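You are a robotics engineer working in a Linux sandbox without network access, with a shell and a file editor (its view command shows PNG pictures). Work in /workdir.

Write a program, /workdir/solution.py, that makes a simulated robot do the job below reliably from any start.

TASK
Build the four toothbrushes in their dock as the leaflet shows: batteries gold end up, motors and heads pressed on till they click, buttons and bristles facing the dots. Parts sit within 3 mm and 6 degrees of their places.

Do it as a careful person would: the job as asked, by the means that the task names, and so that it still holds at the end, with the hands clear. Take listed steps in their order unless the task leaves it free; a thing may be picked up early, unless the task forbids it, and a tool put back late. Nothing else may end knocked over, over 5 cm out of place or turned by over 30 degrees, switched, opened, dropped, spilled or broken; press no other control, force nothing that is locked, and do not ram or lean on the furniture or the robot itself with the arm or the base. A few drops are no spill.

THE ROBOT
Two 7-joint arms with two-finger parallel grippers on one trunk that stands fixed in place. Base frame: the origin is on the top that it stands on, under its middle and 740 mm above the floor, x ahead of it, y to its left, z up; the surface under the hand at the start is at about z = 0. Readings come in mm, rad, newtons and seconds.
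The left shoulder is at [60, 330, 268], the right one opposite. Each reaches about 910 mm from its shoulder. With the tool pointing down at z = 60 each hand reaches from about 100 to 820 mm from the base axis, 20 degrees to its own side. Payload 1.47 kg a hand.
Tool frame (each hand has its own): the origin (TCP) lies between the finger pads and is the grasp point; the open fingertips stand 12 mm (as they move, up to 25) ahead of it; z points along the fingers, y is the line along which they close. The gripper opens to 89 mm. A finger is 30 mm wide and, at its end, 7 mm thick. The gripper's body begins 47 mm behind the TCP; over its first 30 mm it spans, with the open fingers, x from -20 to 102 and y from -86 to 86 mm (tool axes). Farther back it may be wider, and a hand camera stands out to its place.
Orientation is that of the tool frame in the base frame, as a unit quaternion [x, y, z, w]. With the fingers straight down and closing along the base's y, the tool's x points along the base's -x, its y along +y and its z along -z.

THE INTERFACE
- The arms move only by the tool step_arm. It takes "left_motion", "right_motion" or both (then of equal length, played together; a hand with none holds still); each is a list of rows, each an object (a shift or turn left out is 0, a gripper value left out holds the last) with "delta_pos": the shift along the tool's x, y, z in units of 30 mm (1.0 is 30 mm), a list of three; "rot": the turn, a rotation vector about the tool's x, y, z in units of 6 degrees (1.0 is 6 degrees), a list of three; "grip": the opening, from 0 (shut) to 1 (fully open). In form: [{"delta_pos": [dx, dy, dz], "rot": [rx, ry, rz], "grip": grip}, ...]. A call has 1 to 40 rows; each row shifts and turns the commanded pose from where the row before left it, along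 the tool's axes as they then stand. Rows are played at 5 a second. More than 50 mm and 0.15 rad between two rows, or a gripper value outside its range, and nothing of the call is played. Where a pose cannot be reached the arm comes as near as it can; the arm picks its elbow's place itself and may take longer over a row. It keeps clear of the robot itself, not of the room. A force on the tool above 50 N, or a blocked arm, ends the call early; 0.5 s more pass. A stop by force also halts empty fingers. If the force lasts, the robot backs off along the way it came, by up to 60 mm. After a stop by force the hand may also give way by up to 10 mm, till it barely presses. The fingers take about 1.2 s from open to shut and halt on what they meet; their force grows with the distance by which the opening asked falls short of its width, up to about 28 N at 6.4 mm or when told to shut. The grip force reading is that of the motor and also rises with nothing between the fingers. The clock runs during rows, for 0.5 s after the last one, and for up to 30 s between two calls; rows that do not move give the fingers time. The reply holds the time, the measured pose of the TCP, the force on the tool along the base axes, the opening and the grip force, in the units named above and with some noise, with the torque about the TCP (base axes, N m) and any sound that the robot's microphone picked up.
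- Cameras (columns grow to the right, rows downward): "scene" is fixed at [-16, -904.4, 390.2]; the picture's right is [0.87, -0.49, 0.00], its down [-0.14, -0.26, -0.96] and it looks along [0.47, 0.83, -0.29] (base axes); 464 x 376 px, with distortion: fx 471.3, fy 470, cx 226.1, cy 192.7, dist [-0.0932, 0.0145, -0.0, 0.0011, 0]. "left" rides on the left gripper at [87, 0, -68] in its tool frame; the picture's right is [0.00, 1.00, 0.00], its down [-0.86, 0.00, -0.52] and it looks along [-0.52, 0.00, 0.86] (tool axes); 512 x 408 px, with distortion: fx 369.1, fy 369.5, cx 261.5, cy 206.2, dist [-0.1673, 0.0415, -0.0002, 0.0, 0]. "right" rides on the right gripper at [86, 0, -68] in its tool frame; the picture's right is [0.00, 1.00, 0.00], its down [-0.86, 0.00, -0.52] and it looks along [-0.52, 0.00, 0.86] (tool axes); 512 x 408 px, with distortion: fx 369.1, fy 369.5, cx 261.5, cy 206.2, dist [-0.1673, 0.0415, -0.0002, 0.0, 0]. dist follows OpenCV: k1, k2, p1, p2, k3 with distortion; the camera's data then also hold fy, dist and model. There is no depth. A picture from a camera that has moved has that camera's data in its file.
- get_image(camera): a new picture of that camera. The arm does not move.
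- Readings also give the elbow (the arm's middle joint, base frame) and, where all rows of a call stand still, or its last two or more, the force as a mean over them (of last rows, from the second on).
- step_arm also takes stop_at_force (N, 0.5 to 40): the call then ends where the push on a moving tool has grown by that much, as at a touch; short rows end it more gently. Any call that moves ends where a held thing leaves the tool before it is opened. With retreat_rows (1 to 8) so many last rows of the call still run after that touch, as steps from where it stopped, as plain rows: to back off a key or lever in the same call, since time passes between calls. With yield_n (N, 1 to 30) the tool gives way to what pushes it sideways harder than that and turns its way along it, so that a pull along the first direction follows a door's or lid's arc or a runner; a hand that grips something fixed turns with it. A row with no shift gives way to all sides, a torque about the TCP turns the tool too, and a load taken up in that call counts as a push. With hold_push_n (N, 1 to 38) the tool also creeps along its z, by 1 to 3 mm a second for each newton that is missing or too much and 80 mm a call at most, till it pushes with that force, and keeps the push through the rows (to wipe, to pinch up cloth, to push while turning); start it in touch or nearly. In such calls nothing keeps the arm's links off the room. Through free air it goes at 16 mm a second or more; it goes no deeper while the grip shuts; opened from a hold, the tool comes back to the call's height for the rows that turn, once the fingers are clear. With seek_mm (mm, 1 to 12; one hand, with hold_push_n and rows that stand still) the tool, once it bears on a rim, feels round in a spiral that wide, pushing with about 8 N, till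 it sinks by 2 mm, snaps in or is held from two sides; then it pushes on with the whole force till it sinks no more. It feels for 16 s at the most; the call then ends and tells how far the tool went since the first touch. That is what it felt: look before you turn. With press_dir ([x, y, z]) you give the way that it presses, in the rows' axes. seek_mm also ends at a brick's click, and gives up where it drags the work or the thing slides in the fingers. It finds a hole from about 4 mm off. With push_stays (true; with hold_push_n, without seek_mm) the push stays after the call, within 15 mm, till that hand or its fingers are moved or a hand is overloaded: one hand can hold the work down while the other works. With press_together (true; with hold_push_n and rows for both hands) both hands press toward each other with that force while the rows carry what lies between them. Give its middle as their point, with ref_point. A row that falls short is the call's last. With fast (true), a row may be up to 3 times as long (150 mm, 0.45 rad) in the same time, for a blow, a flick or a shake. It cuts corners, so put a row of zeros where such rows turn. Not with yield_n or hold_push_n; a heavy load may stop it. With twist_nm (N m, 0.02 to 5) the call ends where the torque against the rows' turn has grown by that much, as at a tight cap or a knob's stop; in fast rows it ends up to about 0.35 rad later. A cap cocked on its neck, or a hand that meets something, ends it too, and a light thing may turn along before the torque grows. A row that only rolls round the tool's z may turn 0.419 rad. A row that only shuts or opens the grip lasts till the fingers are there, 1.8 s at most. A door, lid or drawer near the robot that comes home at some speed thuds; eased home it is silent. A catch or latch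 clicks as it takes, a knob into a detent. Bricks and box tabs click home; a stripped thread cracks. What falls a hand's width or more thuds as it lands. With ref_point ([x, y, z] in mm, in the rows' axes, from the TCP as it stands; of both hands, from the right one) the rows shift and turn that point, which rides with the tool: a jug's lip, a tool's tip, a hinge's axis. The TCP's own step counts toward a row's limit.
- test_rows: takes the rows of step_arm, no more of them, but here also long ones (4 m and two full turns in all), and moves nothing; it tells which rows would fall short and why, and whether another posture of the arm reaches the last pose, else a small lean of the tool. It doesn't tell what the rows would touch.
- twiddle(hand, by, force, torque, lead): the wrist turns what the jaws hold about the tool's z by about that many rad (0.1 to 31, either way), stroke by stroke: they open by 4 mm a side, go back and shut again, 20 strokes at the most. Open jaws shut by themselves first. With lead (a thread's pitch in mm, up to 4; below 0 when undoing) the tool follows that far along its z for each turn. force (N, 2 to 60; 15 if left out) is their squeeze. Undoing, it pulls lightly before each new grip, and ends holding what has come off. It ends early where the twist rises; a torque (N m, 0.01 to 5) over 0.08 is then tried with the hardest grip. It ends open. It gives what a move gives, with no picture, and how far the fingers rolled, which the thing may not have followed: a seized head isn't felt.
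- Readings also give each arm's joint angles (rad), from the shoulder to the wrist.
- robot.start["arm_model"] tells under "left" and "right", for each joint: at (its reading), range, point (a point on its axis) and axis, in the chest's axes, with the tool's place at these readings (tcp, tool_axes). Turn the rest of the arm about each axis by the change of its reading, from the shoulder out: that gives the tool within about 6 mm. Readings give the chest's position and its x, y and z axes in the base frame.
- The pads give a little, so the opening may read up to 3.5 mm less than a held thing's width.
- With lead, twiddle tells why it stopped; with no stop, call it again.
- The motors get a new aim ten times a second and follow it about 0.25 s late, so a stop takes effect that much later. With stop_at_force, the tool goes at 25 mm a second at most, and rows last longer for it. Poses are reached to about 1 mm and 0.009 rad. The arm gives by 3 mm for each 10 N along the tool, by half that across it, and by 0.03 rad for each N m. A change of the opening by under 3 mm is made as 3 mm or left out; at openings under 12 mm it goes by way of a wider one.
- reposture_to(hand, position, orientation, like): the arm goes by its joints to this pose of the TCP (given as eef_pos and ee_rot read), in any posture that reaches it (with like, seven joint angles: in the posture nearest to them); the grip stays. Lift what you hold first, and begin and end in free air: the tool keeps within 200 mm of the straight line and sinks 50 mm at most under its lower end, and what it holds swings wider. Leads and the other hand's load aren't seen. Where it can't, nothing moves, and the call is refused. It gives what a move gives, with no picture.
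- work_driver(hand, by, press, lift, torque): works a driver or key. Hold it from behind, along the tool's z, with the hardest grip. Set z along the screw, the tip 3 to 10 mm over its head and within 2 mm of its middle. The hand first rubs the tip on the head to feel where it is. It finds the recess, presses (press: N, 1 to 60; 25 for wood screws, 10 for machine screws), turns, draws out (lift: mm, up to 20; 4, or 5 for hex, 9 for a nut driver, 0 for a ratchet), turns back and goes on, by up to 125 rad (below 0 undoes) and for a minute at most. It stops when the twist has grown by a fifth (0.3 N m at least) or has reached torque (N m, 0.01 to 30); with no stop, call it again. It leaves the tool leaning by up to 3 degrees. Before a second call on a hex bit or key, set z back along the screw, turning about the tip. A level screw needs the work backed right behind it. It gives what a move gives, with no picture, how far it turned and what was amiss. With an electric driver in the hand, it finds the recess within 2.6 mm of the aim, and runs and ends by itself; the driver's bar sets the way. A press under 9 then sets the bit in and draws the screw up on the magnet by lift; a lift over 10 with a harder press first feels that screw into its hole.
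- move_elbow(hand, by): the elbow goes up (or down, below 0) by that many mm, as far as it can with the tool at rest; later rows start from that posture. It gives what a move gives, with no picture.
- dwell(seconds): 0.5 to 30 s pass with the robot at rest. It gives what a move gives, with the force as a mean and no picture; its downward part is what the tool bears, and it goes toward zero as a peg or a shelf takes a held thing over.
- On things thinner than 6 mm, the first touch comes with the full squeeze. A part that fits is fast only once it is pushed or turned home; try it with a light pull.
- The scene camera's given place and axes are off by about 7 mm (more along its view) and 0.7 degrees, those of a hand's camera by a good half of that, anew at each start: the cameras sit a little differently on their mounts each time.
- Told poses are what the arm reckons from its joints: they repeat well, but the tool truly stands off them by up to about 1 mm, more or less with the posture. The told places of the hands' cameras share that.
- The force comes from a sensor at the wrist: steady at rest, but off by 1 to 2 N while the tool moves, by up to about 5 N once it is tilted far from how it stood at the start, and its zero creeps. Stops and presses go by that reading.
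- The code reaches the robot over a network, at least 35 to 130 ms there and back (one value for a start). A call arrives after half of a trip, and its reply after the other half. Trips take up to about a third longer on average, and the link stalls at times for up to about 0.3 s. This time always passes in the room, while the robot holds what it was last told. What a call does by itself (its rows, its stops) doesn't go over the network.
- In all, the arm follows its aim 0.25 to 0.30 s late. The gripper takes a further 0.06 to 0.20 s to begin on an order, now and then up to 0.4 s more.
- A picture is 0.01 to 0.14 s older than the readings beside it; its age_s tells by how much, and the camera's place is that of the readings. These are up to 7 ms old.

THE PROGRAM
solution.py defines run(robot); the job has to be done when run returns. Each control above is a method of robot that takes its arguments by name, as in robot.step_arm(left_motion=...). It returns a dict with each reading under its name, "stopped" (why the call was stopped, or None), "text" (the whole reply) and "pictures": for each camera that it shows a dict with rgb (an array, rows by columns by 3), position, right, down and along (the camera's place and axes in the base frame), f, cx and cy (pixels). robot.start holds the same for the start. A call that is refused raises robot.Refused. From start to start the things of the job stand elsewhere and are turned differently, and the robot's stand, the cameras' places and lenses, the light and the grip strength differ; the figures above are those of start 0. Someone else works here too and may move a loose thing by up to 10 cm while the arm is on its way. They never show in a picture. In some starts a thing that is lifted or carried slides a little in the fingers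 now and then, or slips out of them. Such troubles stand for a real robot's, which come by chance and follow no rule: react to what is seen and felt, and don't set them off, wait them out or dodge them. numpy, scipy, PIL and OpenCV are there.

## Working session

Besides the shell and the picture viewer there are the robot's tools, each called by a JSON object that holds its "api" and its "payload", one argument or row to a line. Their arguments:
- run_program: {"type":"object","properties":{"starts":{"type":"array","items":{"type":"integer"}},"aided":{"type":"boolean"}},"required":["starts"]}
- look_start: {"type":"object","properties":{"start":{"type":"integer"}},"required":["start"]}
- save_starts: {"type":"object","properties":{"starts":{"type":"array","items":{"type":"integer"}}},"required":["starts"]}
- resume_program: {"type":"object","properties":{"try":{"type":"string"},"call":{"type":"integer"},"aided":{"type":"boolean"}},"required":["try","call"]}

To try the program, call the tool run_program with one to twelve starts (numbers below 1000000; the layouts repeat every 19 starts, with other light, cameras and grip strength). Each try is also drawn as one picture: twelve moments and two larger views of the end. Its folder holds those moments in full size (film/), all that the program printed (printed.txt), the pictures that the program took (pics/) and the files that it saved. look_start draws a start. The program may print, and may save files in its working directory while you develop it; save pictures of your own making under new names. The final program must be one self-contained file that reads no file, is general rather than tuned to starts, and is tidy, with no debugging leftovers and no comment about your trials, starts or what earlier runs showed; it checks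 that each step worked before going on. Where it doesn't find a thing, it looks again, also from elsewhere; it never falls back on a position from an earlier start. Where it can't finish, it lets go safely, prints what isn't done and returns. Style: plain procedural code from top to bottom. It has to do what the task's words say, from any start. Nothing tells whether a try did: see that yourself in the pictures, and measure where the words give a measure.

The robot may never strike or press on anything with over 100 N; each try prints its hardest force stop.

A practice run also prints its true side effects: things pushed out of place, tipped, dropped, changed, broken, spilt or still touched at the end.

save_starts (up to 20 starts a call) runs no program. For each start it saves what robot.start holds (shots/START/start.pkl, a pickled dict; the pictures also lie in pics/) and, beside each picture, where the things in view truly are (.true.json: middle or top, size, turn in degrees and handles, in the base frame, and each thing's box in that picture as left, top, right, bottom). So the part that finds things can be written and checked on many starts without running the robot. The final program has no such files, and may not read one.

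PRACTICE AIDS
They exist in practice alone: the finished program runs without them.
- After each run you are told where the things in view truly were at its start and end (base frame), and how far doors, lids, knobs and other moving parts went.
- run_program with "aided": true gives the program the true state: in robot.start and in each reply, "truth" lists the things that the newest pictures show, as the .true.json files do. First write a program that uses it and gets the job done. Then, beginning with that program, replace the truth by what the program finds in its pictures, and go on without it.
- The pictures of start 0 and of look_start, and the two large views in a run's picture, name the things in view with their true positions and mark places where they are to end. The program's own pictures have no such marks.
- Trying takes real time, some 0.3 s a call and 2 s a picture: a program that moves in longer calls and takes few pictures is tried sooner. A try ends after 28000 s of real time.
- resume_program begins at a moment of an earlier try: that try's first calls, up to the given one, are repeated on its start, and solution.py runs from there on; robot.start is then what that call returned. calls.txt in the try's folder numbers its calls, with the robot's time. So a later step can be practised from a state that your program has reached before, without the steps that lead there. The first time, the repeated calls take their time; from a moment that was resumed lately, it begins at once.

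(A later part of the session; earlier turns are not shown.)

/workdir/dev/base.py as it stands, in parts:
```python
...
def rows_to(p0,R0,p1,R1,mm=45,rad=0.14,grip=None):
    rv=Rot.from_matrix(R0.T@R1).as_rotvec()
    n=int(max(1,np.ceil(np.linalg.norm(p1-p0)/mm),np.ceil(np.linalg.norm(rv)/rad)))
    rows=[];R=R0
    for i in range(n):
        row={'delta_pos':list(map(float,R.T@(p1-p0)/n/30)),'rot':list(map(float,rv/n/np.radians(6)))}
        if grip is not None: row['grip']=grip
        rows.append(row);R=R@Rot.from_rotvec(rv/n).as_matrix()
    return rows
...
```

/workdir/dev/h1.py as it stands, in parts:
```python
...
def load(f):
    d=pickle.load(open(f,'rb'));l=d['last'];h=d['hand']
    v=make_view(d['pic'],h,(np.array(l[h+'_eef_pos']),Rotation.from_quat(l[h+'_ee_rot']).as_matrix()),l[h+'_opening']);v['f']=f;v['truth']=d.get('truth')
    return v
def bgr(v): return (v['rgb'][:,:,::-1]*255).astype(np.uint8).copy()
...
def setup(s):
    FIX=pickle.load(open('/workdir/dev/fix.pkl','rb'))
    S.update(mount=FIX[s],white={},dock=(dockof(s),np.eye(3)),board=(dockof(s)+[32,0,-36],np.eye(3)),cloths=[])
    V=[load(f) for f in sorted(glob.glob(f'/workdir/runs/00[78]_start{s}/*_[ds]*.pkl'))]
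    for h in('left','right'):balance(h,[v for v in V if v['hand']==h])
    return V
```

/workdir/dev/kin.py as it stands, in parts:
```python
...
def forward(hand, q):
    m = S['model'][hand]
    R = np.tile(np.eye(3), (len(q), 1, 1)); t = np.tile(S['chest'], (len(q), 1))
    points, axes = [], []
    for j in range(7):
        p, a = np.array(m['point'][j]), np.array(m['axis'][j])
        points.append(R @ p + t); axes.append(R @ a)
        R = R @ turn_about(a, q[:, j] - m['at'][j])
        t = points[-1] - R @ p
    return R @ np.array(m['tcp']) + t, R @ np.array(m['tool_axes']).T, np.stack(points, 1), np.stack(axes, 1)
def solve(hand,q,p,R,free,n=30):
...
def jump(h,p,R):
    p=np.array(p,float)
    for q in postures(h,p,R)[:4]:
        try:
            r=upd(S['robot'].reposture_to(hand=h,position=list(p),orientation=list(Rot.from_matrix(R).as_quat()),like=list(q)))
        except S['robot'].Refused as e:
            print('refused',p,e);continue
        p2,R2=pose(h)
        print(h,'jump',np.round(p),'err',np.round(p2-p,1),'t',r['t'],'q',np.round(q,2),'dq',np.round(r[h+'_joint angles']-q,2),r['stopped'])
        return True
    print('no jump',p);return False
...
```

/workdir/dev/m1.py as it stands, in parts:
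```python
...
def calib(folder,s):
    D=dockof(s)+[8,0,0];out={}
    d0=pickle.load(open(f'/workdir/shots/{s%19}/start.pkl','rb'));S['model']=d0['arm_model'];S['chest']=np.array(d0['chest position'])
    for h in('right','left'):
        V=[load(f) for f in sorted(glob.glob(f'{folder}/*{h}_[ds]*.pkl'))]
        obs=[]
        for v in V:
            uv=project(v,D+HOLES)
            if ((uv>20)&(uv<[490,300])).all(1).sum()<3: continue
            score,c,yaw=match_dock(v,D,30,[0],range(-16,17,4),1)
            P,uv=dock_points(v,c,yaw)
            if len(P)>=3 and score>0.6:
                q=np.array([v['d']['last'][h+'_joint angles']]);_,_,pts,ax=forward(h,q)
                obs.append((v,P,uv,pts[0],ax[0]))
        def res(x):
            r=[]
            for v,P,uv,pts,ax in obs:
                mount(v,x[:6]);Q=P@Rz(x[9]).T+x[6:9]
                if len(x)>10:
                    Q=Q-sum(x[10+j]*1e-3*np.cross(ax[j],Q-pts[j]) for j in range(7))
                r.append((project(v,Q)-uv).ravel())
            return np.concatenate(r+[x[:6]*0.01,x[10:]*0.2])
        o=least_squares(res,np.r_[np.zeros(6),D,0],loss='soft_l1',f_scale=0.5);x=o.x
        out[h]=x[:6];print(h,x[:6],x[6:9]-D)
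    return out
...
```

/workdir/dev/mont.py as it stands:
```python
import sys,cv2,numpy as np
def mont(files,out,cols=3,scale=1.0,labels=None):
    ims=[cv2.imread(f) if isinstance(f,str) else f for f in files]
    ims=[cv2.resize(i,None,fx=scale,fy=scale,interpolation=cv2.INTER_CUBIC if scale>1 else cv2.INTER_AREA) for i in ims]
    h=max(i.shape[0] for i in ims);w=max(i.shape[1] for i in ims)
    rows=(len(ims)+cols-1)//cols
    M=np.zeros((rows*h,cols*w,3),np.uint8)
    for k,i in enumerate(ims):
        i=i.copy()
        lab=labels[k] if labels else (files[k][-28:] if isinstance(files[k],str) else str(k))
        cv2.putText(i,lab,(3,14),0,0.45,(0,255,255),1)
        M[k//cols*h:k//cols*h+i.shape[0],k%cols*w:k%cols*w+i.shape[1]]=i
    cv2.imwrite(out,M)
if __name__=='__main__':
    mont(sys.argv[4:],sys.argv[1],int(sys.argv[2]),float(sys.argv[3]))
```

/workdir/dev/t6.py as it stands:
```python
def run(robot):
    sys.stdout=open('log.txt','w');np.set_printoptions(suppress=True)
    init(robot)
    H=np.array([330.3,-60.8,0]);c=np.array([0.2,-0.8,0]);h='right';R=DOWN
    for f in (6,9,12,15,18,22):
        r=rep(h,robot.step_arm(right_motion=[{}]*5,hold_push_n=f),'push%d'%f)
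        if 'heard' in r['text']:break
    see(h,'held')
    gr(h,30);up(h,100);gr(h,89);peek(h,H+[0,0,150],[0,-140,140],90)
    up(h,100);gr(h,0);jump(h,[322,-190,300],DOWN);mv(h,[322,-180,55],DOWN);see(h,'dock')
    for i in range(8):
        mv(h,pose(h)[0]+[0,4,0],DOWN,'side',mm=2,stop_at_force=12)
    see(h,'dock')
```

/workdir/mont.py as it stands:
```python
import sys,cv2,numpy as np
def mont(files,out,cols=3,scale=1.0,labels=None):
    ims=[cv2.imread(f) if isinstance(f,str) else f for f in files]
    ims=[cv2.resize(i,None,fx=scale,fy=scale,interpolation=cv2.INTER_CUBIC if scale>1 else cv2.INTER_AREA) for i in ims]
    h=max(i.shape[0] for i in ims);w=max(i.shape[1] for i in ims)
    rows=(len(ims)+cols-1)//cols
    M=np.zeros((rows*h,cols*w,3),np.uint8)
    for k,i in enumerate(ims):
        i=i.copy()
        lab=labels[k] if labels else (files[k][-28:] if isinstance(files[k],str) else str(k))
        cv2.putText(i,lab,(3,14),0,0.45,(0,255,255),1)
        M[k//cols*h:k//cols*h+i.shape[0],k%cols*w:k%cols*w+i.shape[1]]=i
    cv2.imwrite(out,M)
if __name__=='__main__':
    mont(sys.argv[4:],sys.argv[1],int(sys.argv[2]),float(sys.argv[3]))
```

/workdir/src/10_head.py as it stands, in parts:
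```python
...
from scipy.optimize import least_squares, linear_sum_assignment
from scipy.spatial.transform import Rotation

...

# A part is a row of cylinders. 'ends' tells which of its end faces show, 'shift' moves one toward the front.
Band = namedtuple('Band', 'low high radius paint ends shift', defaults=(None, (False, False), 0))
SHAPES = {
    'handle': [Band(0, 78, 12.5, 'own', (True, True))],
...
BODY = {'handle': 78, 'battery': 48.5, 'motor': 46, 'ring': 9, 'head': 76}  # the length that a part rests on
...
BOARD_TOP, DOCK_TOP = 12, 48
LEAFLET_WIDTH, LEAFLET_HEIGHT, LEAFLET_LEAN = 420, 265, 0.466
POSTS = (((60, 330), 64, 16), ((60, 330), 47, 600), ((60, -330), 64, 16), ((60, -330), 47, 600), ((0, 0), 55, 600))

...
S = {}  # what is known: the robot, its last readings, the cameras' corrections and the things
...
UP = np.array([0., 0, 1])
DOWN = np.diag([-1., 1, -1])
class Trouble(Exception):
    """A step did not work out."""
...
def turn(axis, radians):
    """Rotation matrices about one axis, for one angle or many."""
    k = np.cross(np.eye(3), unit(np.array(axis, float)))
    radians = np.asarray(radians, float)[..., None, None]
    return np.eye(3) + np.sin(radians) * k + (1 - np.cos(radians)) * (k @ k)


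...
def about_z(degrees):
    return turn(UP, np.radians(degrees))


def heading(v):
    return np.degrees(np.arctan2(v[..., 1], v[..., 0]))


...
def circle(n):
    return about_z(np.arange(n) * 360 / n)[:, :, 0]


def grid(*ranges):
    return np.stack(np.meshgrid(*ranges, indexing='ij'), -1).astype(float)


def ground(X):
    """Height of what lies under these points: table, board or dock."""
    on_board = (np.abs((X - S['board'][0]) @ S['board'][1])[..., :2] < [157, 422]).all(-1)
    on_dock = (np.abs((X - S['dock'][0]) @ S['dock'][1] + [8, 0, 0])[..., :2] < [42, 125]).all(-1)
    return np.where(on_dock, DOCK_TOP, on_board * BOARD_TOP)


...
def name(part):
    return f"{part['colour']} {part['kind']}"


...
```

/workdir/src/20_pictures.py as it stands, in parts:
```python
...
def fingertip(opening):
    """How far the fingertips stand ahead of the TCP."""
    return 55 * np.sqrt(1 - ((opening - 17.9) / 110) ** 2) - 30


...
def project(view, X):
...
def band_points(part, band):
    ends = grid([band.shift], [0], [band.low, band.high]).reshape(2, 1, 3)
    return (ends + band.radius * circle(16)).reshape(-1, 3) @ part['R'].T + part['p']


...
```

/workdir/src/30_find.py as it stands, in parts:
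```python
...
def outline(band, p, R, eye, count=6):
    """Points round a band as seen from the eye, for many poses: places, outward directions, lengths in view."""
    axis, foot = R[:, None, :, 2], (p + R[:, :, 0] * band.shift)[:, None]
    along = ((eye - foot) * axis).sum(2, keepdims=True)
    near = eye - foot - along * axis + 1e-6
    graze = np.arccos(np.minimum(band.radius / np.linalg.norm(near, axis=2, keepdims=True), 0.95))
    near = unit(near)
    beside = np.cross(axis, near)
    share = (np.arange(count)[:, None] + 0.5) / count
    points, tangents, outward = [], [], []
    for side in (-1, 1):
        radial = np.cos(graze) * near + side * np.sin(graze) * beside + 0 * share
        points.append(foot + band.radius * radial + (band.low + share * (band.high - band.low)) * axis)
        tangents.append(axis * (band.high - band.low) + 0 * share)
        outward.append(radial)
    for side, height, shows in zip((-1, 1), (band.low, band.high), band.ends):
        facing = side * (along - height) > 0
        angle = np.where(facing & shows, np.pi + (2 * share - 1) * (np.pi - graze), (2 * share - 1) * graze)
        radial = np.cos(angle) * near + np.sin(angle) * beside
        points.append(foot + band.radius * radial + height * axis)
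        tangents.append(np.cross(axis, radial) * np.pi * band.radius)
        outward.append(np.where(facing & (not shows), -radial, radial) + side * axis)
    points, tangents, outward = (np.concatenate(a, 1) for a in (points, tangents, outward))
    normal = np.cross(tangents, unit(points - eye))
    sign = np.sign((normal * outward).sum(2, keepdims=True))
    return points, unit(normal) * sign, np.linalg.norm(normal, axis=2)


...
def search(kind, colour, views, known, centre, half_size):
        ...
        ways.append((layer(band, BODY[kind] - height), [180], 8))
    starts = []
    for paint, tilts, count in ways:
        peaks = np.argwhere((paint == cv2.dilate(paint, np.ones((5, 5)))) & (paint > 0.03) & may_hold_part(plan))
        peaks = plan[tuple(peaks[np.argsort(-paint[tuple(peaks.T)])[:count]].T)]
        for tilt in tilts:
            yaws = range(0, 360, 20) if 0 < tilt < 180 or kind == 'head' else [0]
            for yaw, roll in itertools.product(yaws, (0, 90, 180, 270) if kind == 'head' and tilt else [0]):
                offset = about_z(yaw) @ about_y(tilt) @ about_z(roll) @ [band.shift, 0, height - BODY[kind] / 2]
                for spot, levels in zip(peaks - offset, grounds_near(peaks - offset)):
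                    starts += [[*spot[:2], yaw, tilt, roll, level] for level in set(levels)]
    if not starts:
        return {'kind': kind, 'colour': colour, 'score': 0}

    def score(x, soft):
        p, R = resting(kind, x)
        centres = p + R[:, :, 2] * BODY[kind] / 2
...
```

View /workdir/v/a.png

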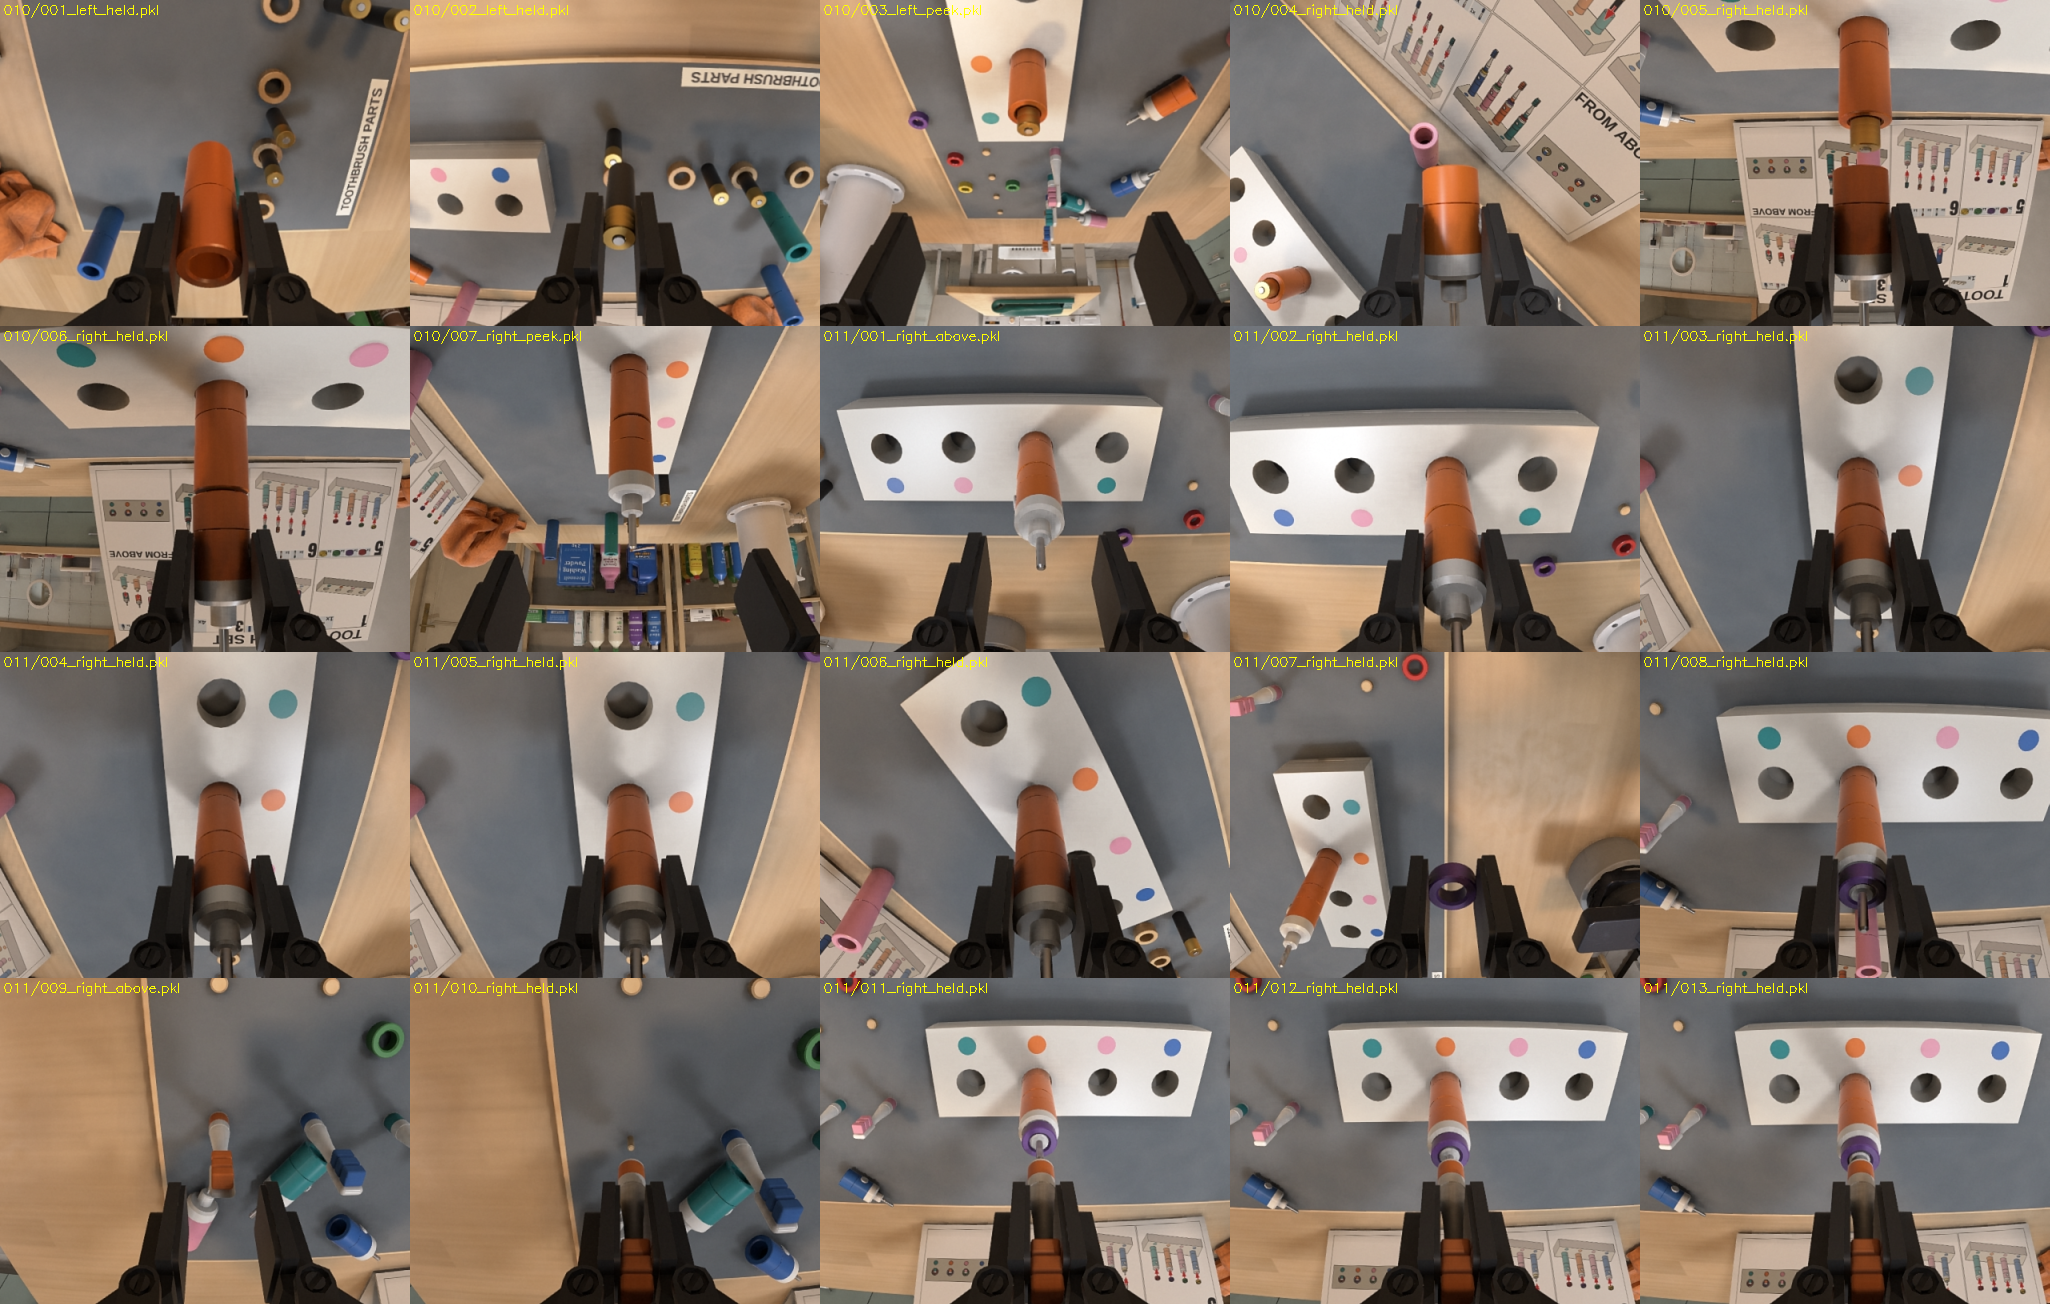

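```bash
cd /workdir; python3 - <<'E'
import sys,glob,pickle,cv2
sys.path.insert(0,'dev')
from mont import mont
a=pickle.load(open('shots/0/start.pkl','rb'))['pictures']['scene']['rgb'][:,:,::-1].copy()
fs=sorted(glob.glob('runs/010_start0/film/*'))
print(len(fs),cv2.imread(fs[0]).shape)
b=cv2.imread(fs[-3]);c=cv2.imread(fs[-1])
mont([cv2.resize(a,None,fx=1.3,fy=1.3),cv2.resize(b,(640,int(640*b.shape[0]/b.shape[1]))),cv2.resize(c,(640,int(640*b.shape[0]/b.shape[1])))],'v/a.png',3,1)
E
```

```text
12 (400, 640, 3)
```

View /workdir/v/a.png

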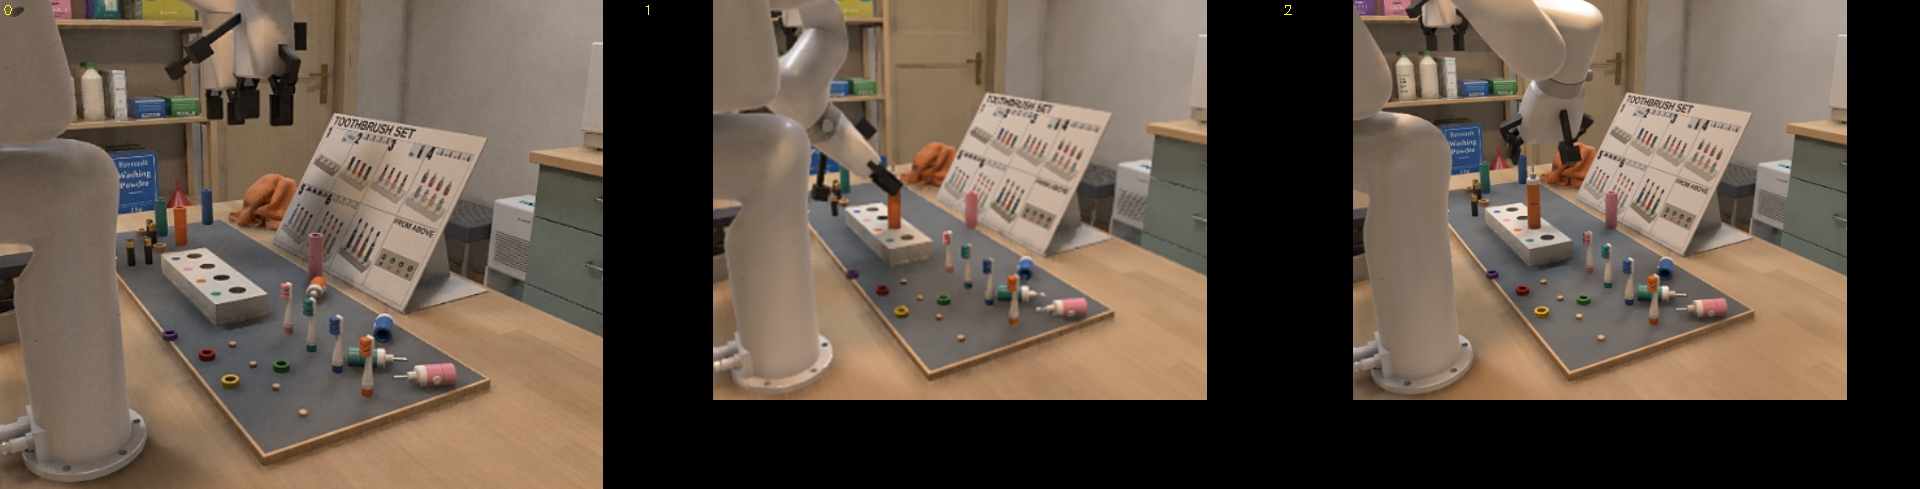

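```bash
cd /workdir; python3 - <<'E'
import re
f='src/10_head.py';s=open(f).read()
s=s.replace("""# A part is a row of cylinders. 'ends' tells which of its end faces show, 'shift' moves one toward the front.
Band = namedtuple('Band', 'low high radius paint ends shift', defaults=(None, (False, False), 0))""",
"""# A part is a row of cylinders. 'ends' tells which of their end faces show, 'shift' moves one off the axis.
Band = namedtuple('Band', 'low high radius paint ends shift', defaults=(None, (False, True), (0, 0)))""")
a=s.index("SHAPES = {");b=s.index("BODY = ")
s=s[:a]+'''BOTH, LOWER, NEITHER = (True, True), (True, False), (False, False)
SHAPES = {
    'handle': [Band(0, 78, 12.5, 'own', BOTH)],
    'battery': [Band(0, 34.5, 7, 'black', LOWER), Band(34.5, 48.5, 7, 'gold')],
    'motor': [Band(0, 37, 12.5, 'own', LOWER), Band(37, 46, 12.5, 'white'), Band(46, 56, 5.5), Band(56, 74, 1.7)],
    'ring': [Band(0, 9, 10.3, 'own', BOTH)],
    'head': [Band(0, 10, 6.5, 'own', LOWER), Band(10, 17.5, 6.5, 'white', NEITHER), Band(17.5, 48, 4.7, 'white', NEITHER),
             Band(48, 76, 4.5), Band(51, 74, 5.5, 'own', BOTH, (6.3, 0))],
}
'''+s[b:]
open(f,'w').write(s)
f='src/20_pictures.py';s=open(f).read()
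s=s.replace("""    ends = grid([band.shift], [0], [band.low, band.high]).reshape(2, 1, 3)
""","""    ends = np.array([[[*band.shift, band.low]], [[*band.shift, band.high]]])
""")
open(f,'w').write(s)
f='src/30_find.py';s=open(f).read()
s=s.replace("(p + R[:, :, 0] * band.shift)[:, None]","(p + R[:, :, :2] @ band.shift)[:, None]").replace("[band.shift, 0, height - BODY[kind] / 2]","[*band.shift, height - BODY[kind] / 2]")
open(f,'w').write(s)
E
cat > src/40_arm.py <<'E'
# ---------------------------------------------------------------- what is in the way

def surface(part, bands):
    """Points on these bands of a part, about 3 mm apart."""
    points = []
    for band in bands:
        rim = band.radius * circle(max(6, round(2 * band.radius)))
        for z in np.linspace(band.low, band.high, round((band.high - band.low) / 3) + 2):
            points.append(rim + [*band.shift, z])
        points += [rim[::2] / 2 + [*band.shift, z] for z in (band.low, band.high)]
    return np.concatenate(points) @ part['R'].T + part['p']


def top_edges(frame, xs, ys):
    along_x, along_y = grid(np.arange(*xs, 3), ys, [0]), grid(xs, np.arange(*ys, 3), [0])
    return np.r_[along_x.reshape(-1, 3), along_y.reshape(-1, 3)] @ frame[1].T + frame[0]


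def arm_balls(hand, q):
    """Balls (x, y, z, radius) that fill the forearm and the wrist, for each posture."""
    p, R, joints, _ = forward(hand, q)
    centres = [joints[:, 3] + (joints[:, 4] - joints[:, 3]) * share for share in np.linspace(0, 1, 8)]
    centres += [p - R[:, :, 2] * back for back in (175, 210, 245, 270)]
    return np.concatenate([np.stack(centres, 1), np.full((len(q), len(centres), 1), 48)], 2)


def obstacles(hand, spot=None):
    """Balls on all that the hand must not touch; they lie closer together round the spot."""
    points = [surface(part, SHAPES[part['kind']]) for part in S['parts'] if part['state'] in ('loose', 'docked')]
    points += [top_edges(S['dock'], (-50, 34), (-125, 125)), top_edges(S['board'], (-155, 155), (-420, 420))]
    points += [surface({'p': S['board'][0], 'R': S['board'][1]}, FIXTURES)]
    sheet = grid([0], np.arange(-LEAFLET_WIDTH / 2 - 6, LEAFLET_WIDTH / 2 + 7, 3), np.arange(0, LEAFLET_HEIGHT + 6, 3))
    sheet[..., 0] = LEAFLET_LEAN * sheet[..., 2] - 2
    points += [sheet.reshape(-1, 3) @ S['leaflet'][1].T + S['leaflet'][0]]
    points += [np.c_[cloth, np.full(len(cloth), z)] for cloth in S['cloths'] for z in (5, 20, 35, 50)]
    points = np.concatenate(points)
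    keep = np.arange(len(points)) % 7 == 0
    if spot is not None:
        keep |= np.linalg.norm(points - spot, axis=1) < 70
    balls = [np.c_[points[keep], np.zeros(keep.sum())], arm_balls(OTHER[hand], joint_angles(OTHER[hand])[None])[0]]
    for post, radius, height in POSTS:
        balls.append(np.array([[*post, z, radius] for z in np.arange(0, height, 20)]))
    return np.concatenate(balls)


def gripper_boxes(opening):
    """The gripper as boxes in the tool's frame: lower corners, upper corners and the room that each wants."""
    half, tip = opening / 2, fingertip(opening)
    fingers = [((-15, half, tip - 40), (15, half + 7, tip), 0), ((-9, half, tip - 42), (9, half + 13, tip - 10), 0),
               ((-15, half, tip - 60), (15, half + 30, tip - 38), 2), ((-12, 0, -90), (12, 52 + 0.4 * opening, -35), 3)]
    boxes = fingers + [((a[0], -b[1], a[2]), (b[0], -a[1], b[2]), room) for a, b, room in fingers]
    boxes += [((-38, -51, -160), (38, 51, -47), 4), ((-58, -18, -122), (-35, 18, -83), 5), ((35, -20, -110), (111, 20, -64), 6)]
    return [np.array(column, float) for column in zip(*boxes)]


def gripper_gap(p, R, boxes, balls):
    """The least distance between the gripper and the balls, up to 30 mm."""
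    local = (balls[:, :3] - p) @ R
    near = (np.abs(local - [26, 0, -67]) < balls[:, 3:] + [115, 120, 123]).all(1)
    local = local[near, None]
    distance = np.linalg.norm(np.maximum(np.maximum(boxes[0] - local, local - boxes[1]), 0), axis=2)
    return (distance - balls[near, 3:] - boxes[2]).min(initial=30)


def ground_gap(p, R, boxes):
    """The gripper's least height over table, board and dock, for each of these points."""
    corners = np.array([[np.where(upper, high, low) for upper in itertools.product((0, 1), repeat=3)]
                        for low, high in zip(*boxes[:2])]).reshape(-1, 3)
    X = p[:, None] + corners @ R.T
    return (X[..., 2] - ground(X) - np.repeat(boxes[2], 8)).min(1)


def ball_gap(these, those):
    return (cdist(these[:, :3], those[:, :3]) - these[:, 3:] - those[:, 3]).min()


# ---------------------------------------------------------------- moving the arms

def call(control, **arguments):
    """Runs one of the robot's controls, keeps its readings and counts the clicks that were heard."""
    S['last'] = getattr(S['robot'], control)(**arguments)
    S['clicks'] += 'snap' in S['last']['text']
    return S['last']


def pose(hand):
    return np.array(S['last'][hand + '_eef_pos']), Rotation.from_quat(S['last'][hand + '_ee_rot']).as_matrix()


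def joint_angles(hand):
    return np.array(S['last'][hand + '_joint angles'])


def opening_of(hand):
    return S['last'][hand + '_opening']


def forward(hand, q):
    """For each posture: the tool's pose, and a point and the axis of each joint."""
    model = S['model'][hand]
    R, shift = np.tile(np.eye(3), (len(q), 1, 1)), np.tile(S['chest'], (len(q), 1))
    points, axes = [], []
    for j, (point, axis) in enumerate(zip(model['point'], model['axis'])):
        points.append(R @ point + shift)
        axes.append(R @ axis)
        R = R @ turn(axis, q[:, j] - model['at'][j])
        shift = points[-1] - R @ point
    return R @ model['tcp'] + shift, R @ np.transpose(model['tool_axes']), np.stack(points, 1), np.stack(axes, 1)


def solve(hand, q, p, R, free=1, rounds=12):
    """Moves each posture's free joints till the tool has this pose; gives them and their room to the joints' limits."""
    for _ in range(rounds):
        tool_p, tool_R, points, axes = forward(hand, q)
        error = np.c_[(p - tool_p) / 300, Rotation.from_matrix(R @ tool_R.transpose(0, 2, 1)).as_rotvec()]
        J = np.concatenate([np.cross(axes, tool_p[:, None] - points) / 300, axes], 2).transpose(0, 2, 1) * free
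        step = (J.transpose(0, 2, 1) @ np.linalg.solve(J @ J.transpose(0, 2, 1) + np.eye(6) / 1000, error[..., None]))[..., 0]
        q = q + step / np.maximum(1, 2 * np.abs(step).max(1, keepdims=True))
    low, high = np.transpose(S['model'][hand]['range'])
    q = (q - (low + high) / 2 + np.pi) % (2 * np.pi) - np.pi + (low + high) / 2
    return q, np.where(np.linalg.norm(error, axis=1) < 0.002, np.minimum(q - low, high - q).min(1), -1)


def posture(hand, p, R, balls, rise=0, spin=0):
    """A good posture for the pose raised by 'rise', from which the tool can go down to it and turn by 'spin'; or None."""
    model = S['model'][hand]
    wrist = p - 250 * R[:, 2] - model['point'][0] - S['chest']
    bearing = np.radians(heading(wrist)) * model['axis'][0][2]
    q = np.array([[bearing - 0.7 * swivel, -0.2, swivel, 2.1, *bend, 0] for swivel in np.arange(-1.5, 1.6, 0.5)
                  for bend in ((0, 1), (1.5, 1), (-1.5, 1), (0, -1))])
    _, tool_R, _, axes = forward(hand, q)
    q[:, 6] = np.arctan2((np.cross(tool_R[:, :, 0], R[:, 0]) * axes[:, 6]).sum(1), tool_R[:, :, 0] @ R[:, 0])
    lower, room = solve(hand, q, p, R, np.arange(7) != 2, 22)
    upper, upper_room = solve(hand, lower, p + rise * UP, R, 1, 6)
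    low, high = model['range'][6]
    spun = lower[:, 6] + np.radians(spin) * np.sign(forward(hand, lower)[3][:, 6, 2])
    room = np.minimum.reduce([room, upper_room, spun - low, high - spun, np.abs(lower[:, 5]) - 0.2])
    cost = np.abs(lower[:, 2]) + 0.3 * np.abs(lower[:, 4]) + 5 * np.maximum(0.4 - room, 0)
    for i in np.argsort(cost):
        if room[i] > 0.08 and ball_gap(arm_balls(hand, np.array([lower[i], upper[i]])).reshape(-1, 4), balls) > 10:
            return upper[i]
    return None


def rows_to(hand, p, R, mm):
    start_p, start_R = pose(hand)
    spin = Rotation.from_matrix(start_R.T @ R).as_rotvec()
    count = int(max(np.linalg.norm(p - start_p) / mm, np.linalg.norm(spin) / 0.14)) + 1
    return [{'delta_pos': ((p - start_p) @ start_R @ turn(spin, np.linalg.norm(spin) * i / count) / count / 30).tolist(),
             'rot': (np.degrees(spin) / count / 6).tolist()} for i in range(count)]


def move(hand, p, R=None, mm=30, **options):
    """Moves the tool in a straight line, so many mm a row; tells whether something stopped it."""
    rows = rows_to(hand, p, pose(hand)[1] if R is None else R, mm)
    for i in range(0, len(rows), 40):
        if call('step_arm', **{hand + '_motion': rows[i:i + 40]}, **options)['stopped']:
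            return True
    return False


def lift(hand, mm):
    return move(hand, pose(hand)[0] + mm * UP)


def settle(hand, p, R):
    """Brings the tool as near to a pose as the joints' friction allows."""
    move(hand, p, R, 5, stop_at_force=6)
    for _ in range(4):
        error = p - pose(hand)[0]
        if np.linalg.norm(error[:2]) < 0.3 or np.linalg.norm(error) > 3:
            break
        move(hand, pose(hand)[0] + 0.6 * error)


def set_opening(hand, mm):
    if abs(opening_of(hand) - mm) > 1.5:
        call('step_arm', **{hand + '_motion': [{'grip': min(mm / 89, 1)}]})


def path_is_clear(hand, path, balls):
    boxes = gripper_boxes(opening_of(hand))
    p, R, _, _ = forward(hand, path)
    bodies = arm_balls(hand, path)
    for i in range(len(path)):
        gap = min(gripper_gap(p[i], R[i], boxes, balls), ground_gap(p[i:i + 1] - CLUTTER * UP, R[i], boxes)[0] + BOARD_TOP)
        if S['held']:
            load = S['held']['in_hand']
            centres = (load[0] + np.linspace(0, 76, 7)[:, None] * load[1][:, 2]) @ R[i].T + p[i]
            gap = min(gap, ball_gap(np.c_[centres, np.full(7, 12)], balls), centres[:, 2].min() - CLUTTER)
        if gap < 18 or ball_gap(bodies[i], balls) < 8:
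            return False
    return True


def swing(hand, q):
    """Goes to a posture by the joints, in stretches short enough to keep to the path that was checked."""
    start = joint_angles(hand)
    count = int(np.abs(q - start)[:6].max() / 0.9) + 1
    for goal in np.linspace(start, q, count + 1)[1:]:
        p, R, _, _ = forward(hand, goal[None])
        call('reposture_to', hand=hand, position=p[0].tolist(), like=goal.tolist(),
             orientation=Rotation.from_matrix(R[0]).as_quat().tolist())
        if S['last']['stopped']:
            check_hold(hand)
            raise Trouble(f'the {hand} arm was stopped on its way')


def travel(hand, p, R, q):
    """Goes up, across and down to a pose with posture q, as low as is safe; tells whether it got there."""
    balls = obstacles(hand)
    for level in range(100, 451, 35):
        start_p, start_R = pose(hand)
        rise, fall = max(level - start_p[2], 0), max(level - p[2], 0)
        (first,), _ = solve(hand, joint_angles(hand)[None], start_p + rise * UP, start_R)
        (last,), room = solve(hand, q[None], p + fall * UP, R)
        if room[0] > 0.03 and path_is_clear(hand, np.linspace(first, last, int(np.abs(last - first).max() * 8) + 8), balls):
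            if rise:
                lift(hand, rise)
            try:
                swing(hand, last)
            except S['robot'].Refused:
                continue
            check_hold(hand)
            if fall:
                move(hand, p, R, 20, stop_at_force=6)
            return np.linalg.norm(pose(hand)[0] - p) < 8
    return False


def park(hand):
    side = SIDE[hand]
    p, R = np.array([300., 430 * side, 380]), about_z(30 * side) @ DOWN
    if np.linalg.norm(pose(hand)[0] - p) > 10 and not travel(hand, p, R, posture(hand, p, R, obstacles(hand))):
        raise Trouble(f'the {hand} arm finds no way back')


def reach(hand, p, R, rise=0, spin=0):
    """Takes the tool to 'rise' above a pose, if it can go on from there to the pose; tells whether it did."""
    park(OTHER[hand])
    q = posture(hand, p, R, obstacles(hand), rise, spin)
    if q is None or not travel(hand, p + rise * UP, R, q):
        return False
    return not rise or 'every row is in reach' in S['robot'].test_rows(**{hand + '_motion': rows_to(hand, p, R, 30)})['text']


def check_hold(hand):
    """Notices when the held part has left the fingers."""
    part = S['held']
    if part and opening_of(hand) < part['width'] - 4:
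        part['state'], S['held'] = 'lost', None
        raise Trouble(f'the {name(part)} slipped out of the fingers')


E
python3 - <<'E'
f='/workdir/src/10_head.py';s=open(f).read()
s=s.replace("from scipy.spatial.transform","from scipy.spatial.distance import cdist\nfrom scipy.spatial.transform")
s=s.replace("POSTS = (","""CLUTTER = 92  # no loose part stands taller
# The battery cups, ring pegs and head pegs, in the frame of the board's top.
FIXTURES = [Band(0, height, radius, shift=(x, side * y)) for y in (190, 252, 314, 376)
            for x, side, radius, height in ((-45, 1, 12.7, 12), (-85, -1, 5, 9), (0, -1, 2, 16))]
POSTS = (""")
s=s.replace("UP = np","SIDE, OTHER = {'left': 1, 'right': -1}, {'left': 'right', 'right': 'left'}\nUP = np")
open(f,'w').write(s)
E
cat > dev/p1.py <<'E'
exec(open('/workdir/dev/h1.py').read())
V=setup(24)
ims=[]
for v in V:
    u=project(v,np.array([0,0,60.]))
    if 40<u[0]<470 and -30<u[1]<300:
        im=bgr(v)
        for z in (0,50,100,150,200):
            for x in project(v,55*circle(40)+[0,0,z]):cv2.circle(im,(int(x[0]),int(x[1])),0,(0,255,0) if z%100==0 else (0,0,255),-1)
        for x in project(v,surface({'p':S['board'][0],'R':S['board'][1]},FIXTURES)):cv2.circle(im,(int(x[0]),int(x[1])),0,(255,0,255),-1)
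        ims.append(im[:300])
mont(ims[:4],'v/a.png',4,1)
E
python3 dev/p1.py
```

```text
(no output)
```

View /workdir/v/a.png

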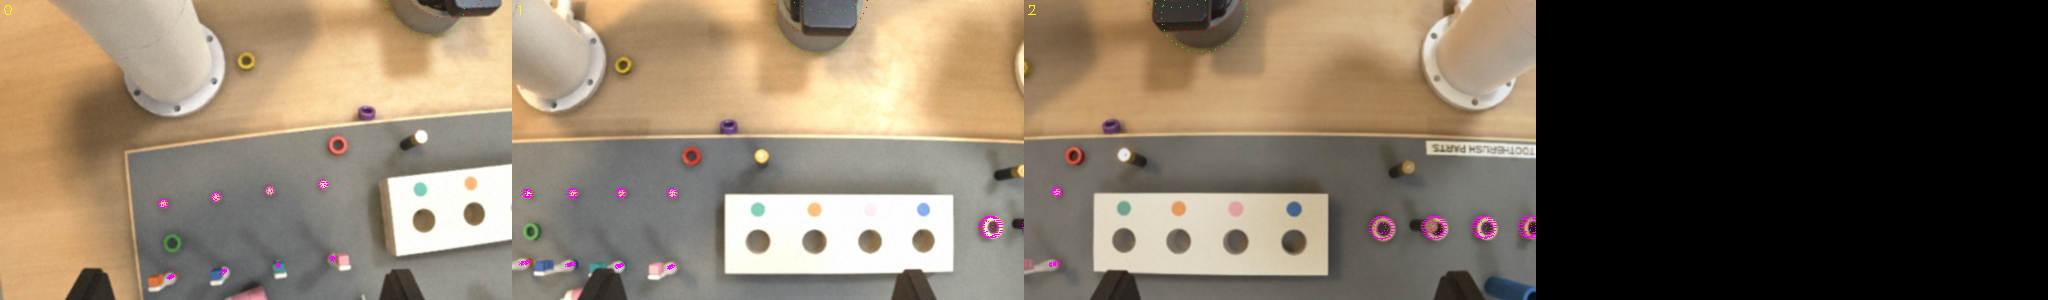

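```bash
cd /workdir; cat >> dev/p1.py <<'E'
W=[v for v in V if 40<project(v,np.array([0,0,60.]))[0]<470 and -30<project(v,np.array([0,0,60.]))[1]<300]
for a,b in(((291,31),(130,26)),((344,32),(185,28))):
    r=least_squares(lambda X:np.r_[project(W[1],X)-a,project(W[2],X)-b],[30,0,100]);print(r.x,r.fun)
import glob
ims=[]
for f in sorted(glob.glob('runs/0*/*.pkl')):
    d=pickle.load(open(f,'rb'))
    if 'pic' not in d:continue
    v=load(f);P=(np.array([0,0,150.])-v['p'])@v['R']
    if P[2]>100:
        u=project(v,np.array([0,0,150.]))
        if 80<u[0]<430 and 70<u[1]<300:ims.append(bgr(v))
    if len(ims)==3:break
if ims:mont(ims,'v/a.png',3,1)
print(len(ims))
E
python3 dev/p1.py
```

```text
[ 74.34 -24.72  99.73] [ 0.06 -1.06  0.01  1.06]
[73.84 28.03 94.98] [-0.09  1.24  0.01 -1.2 ]
0
```

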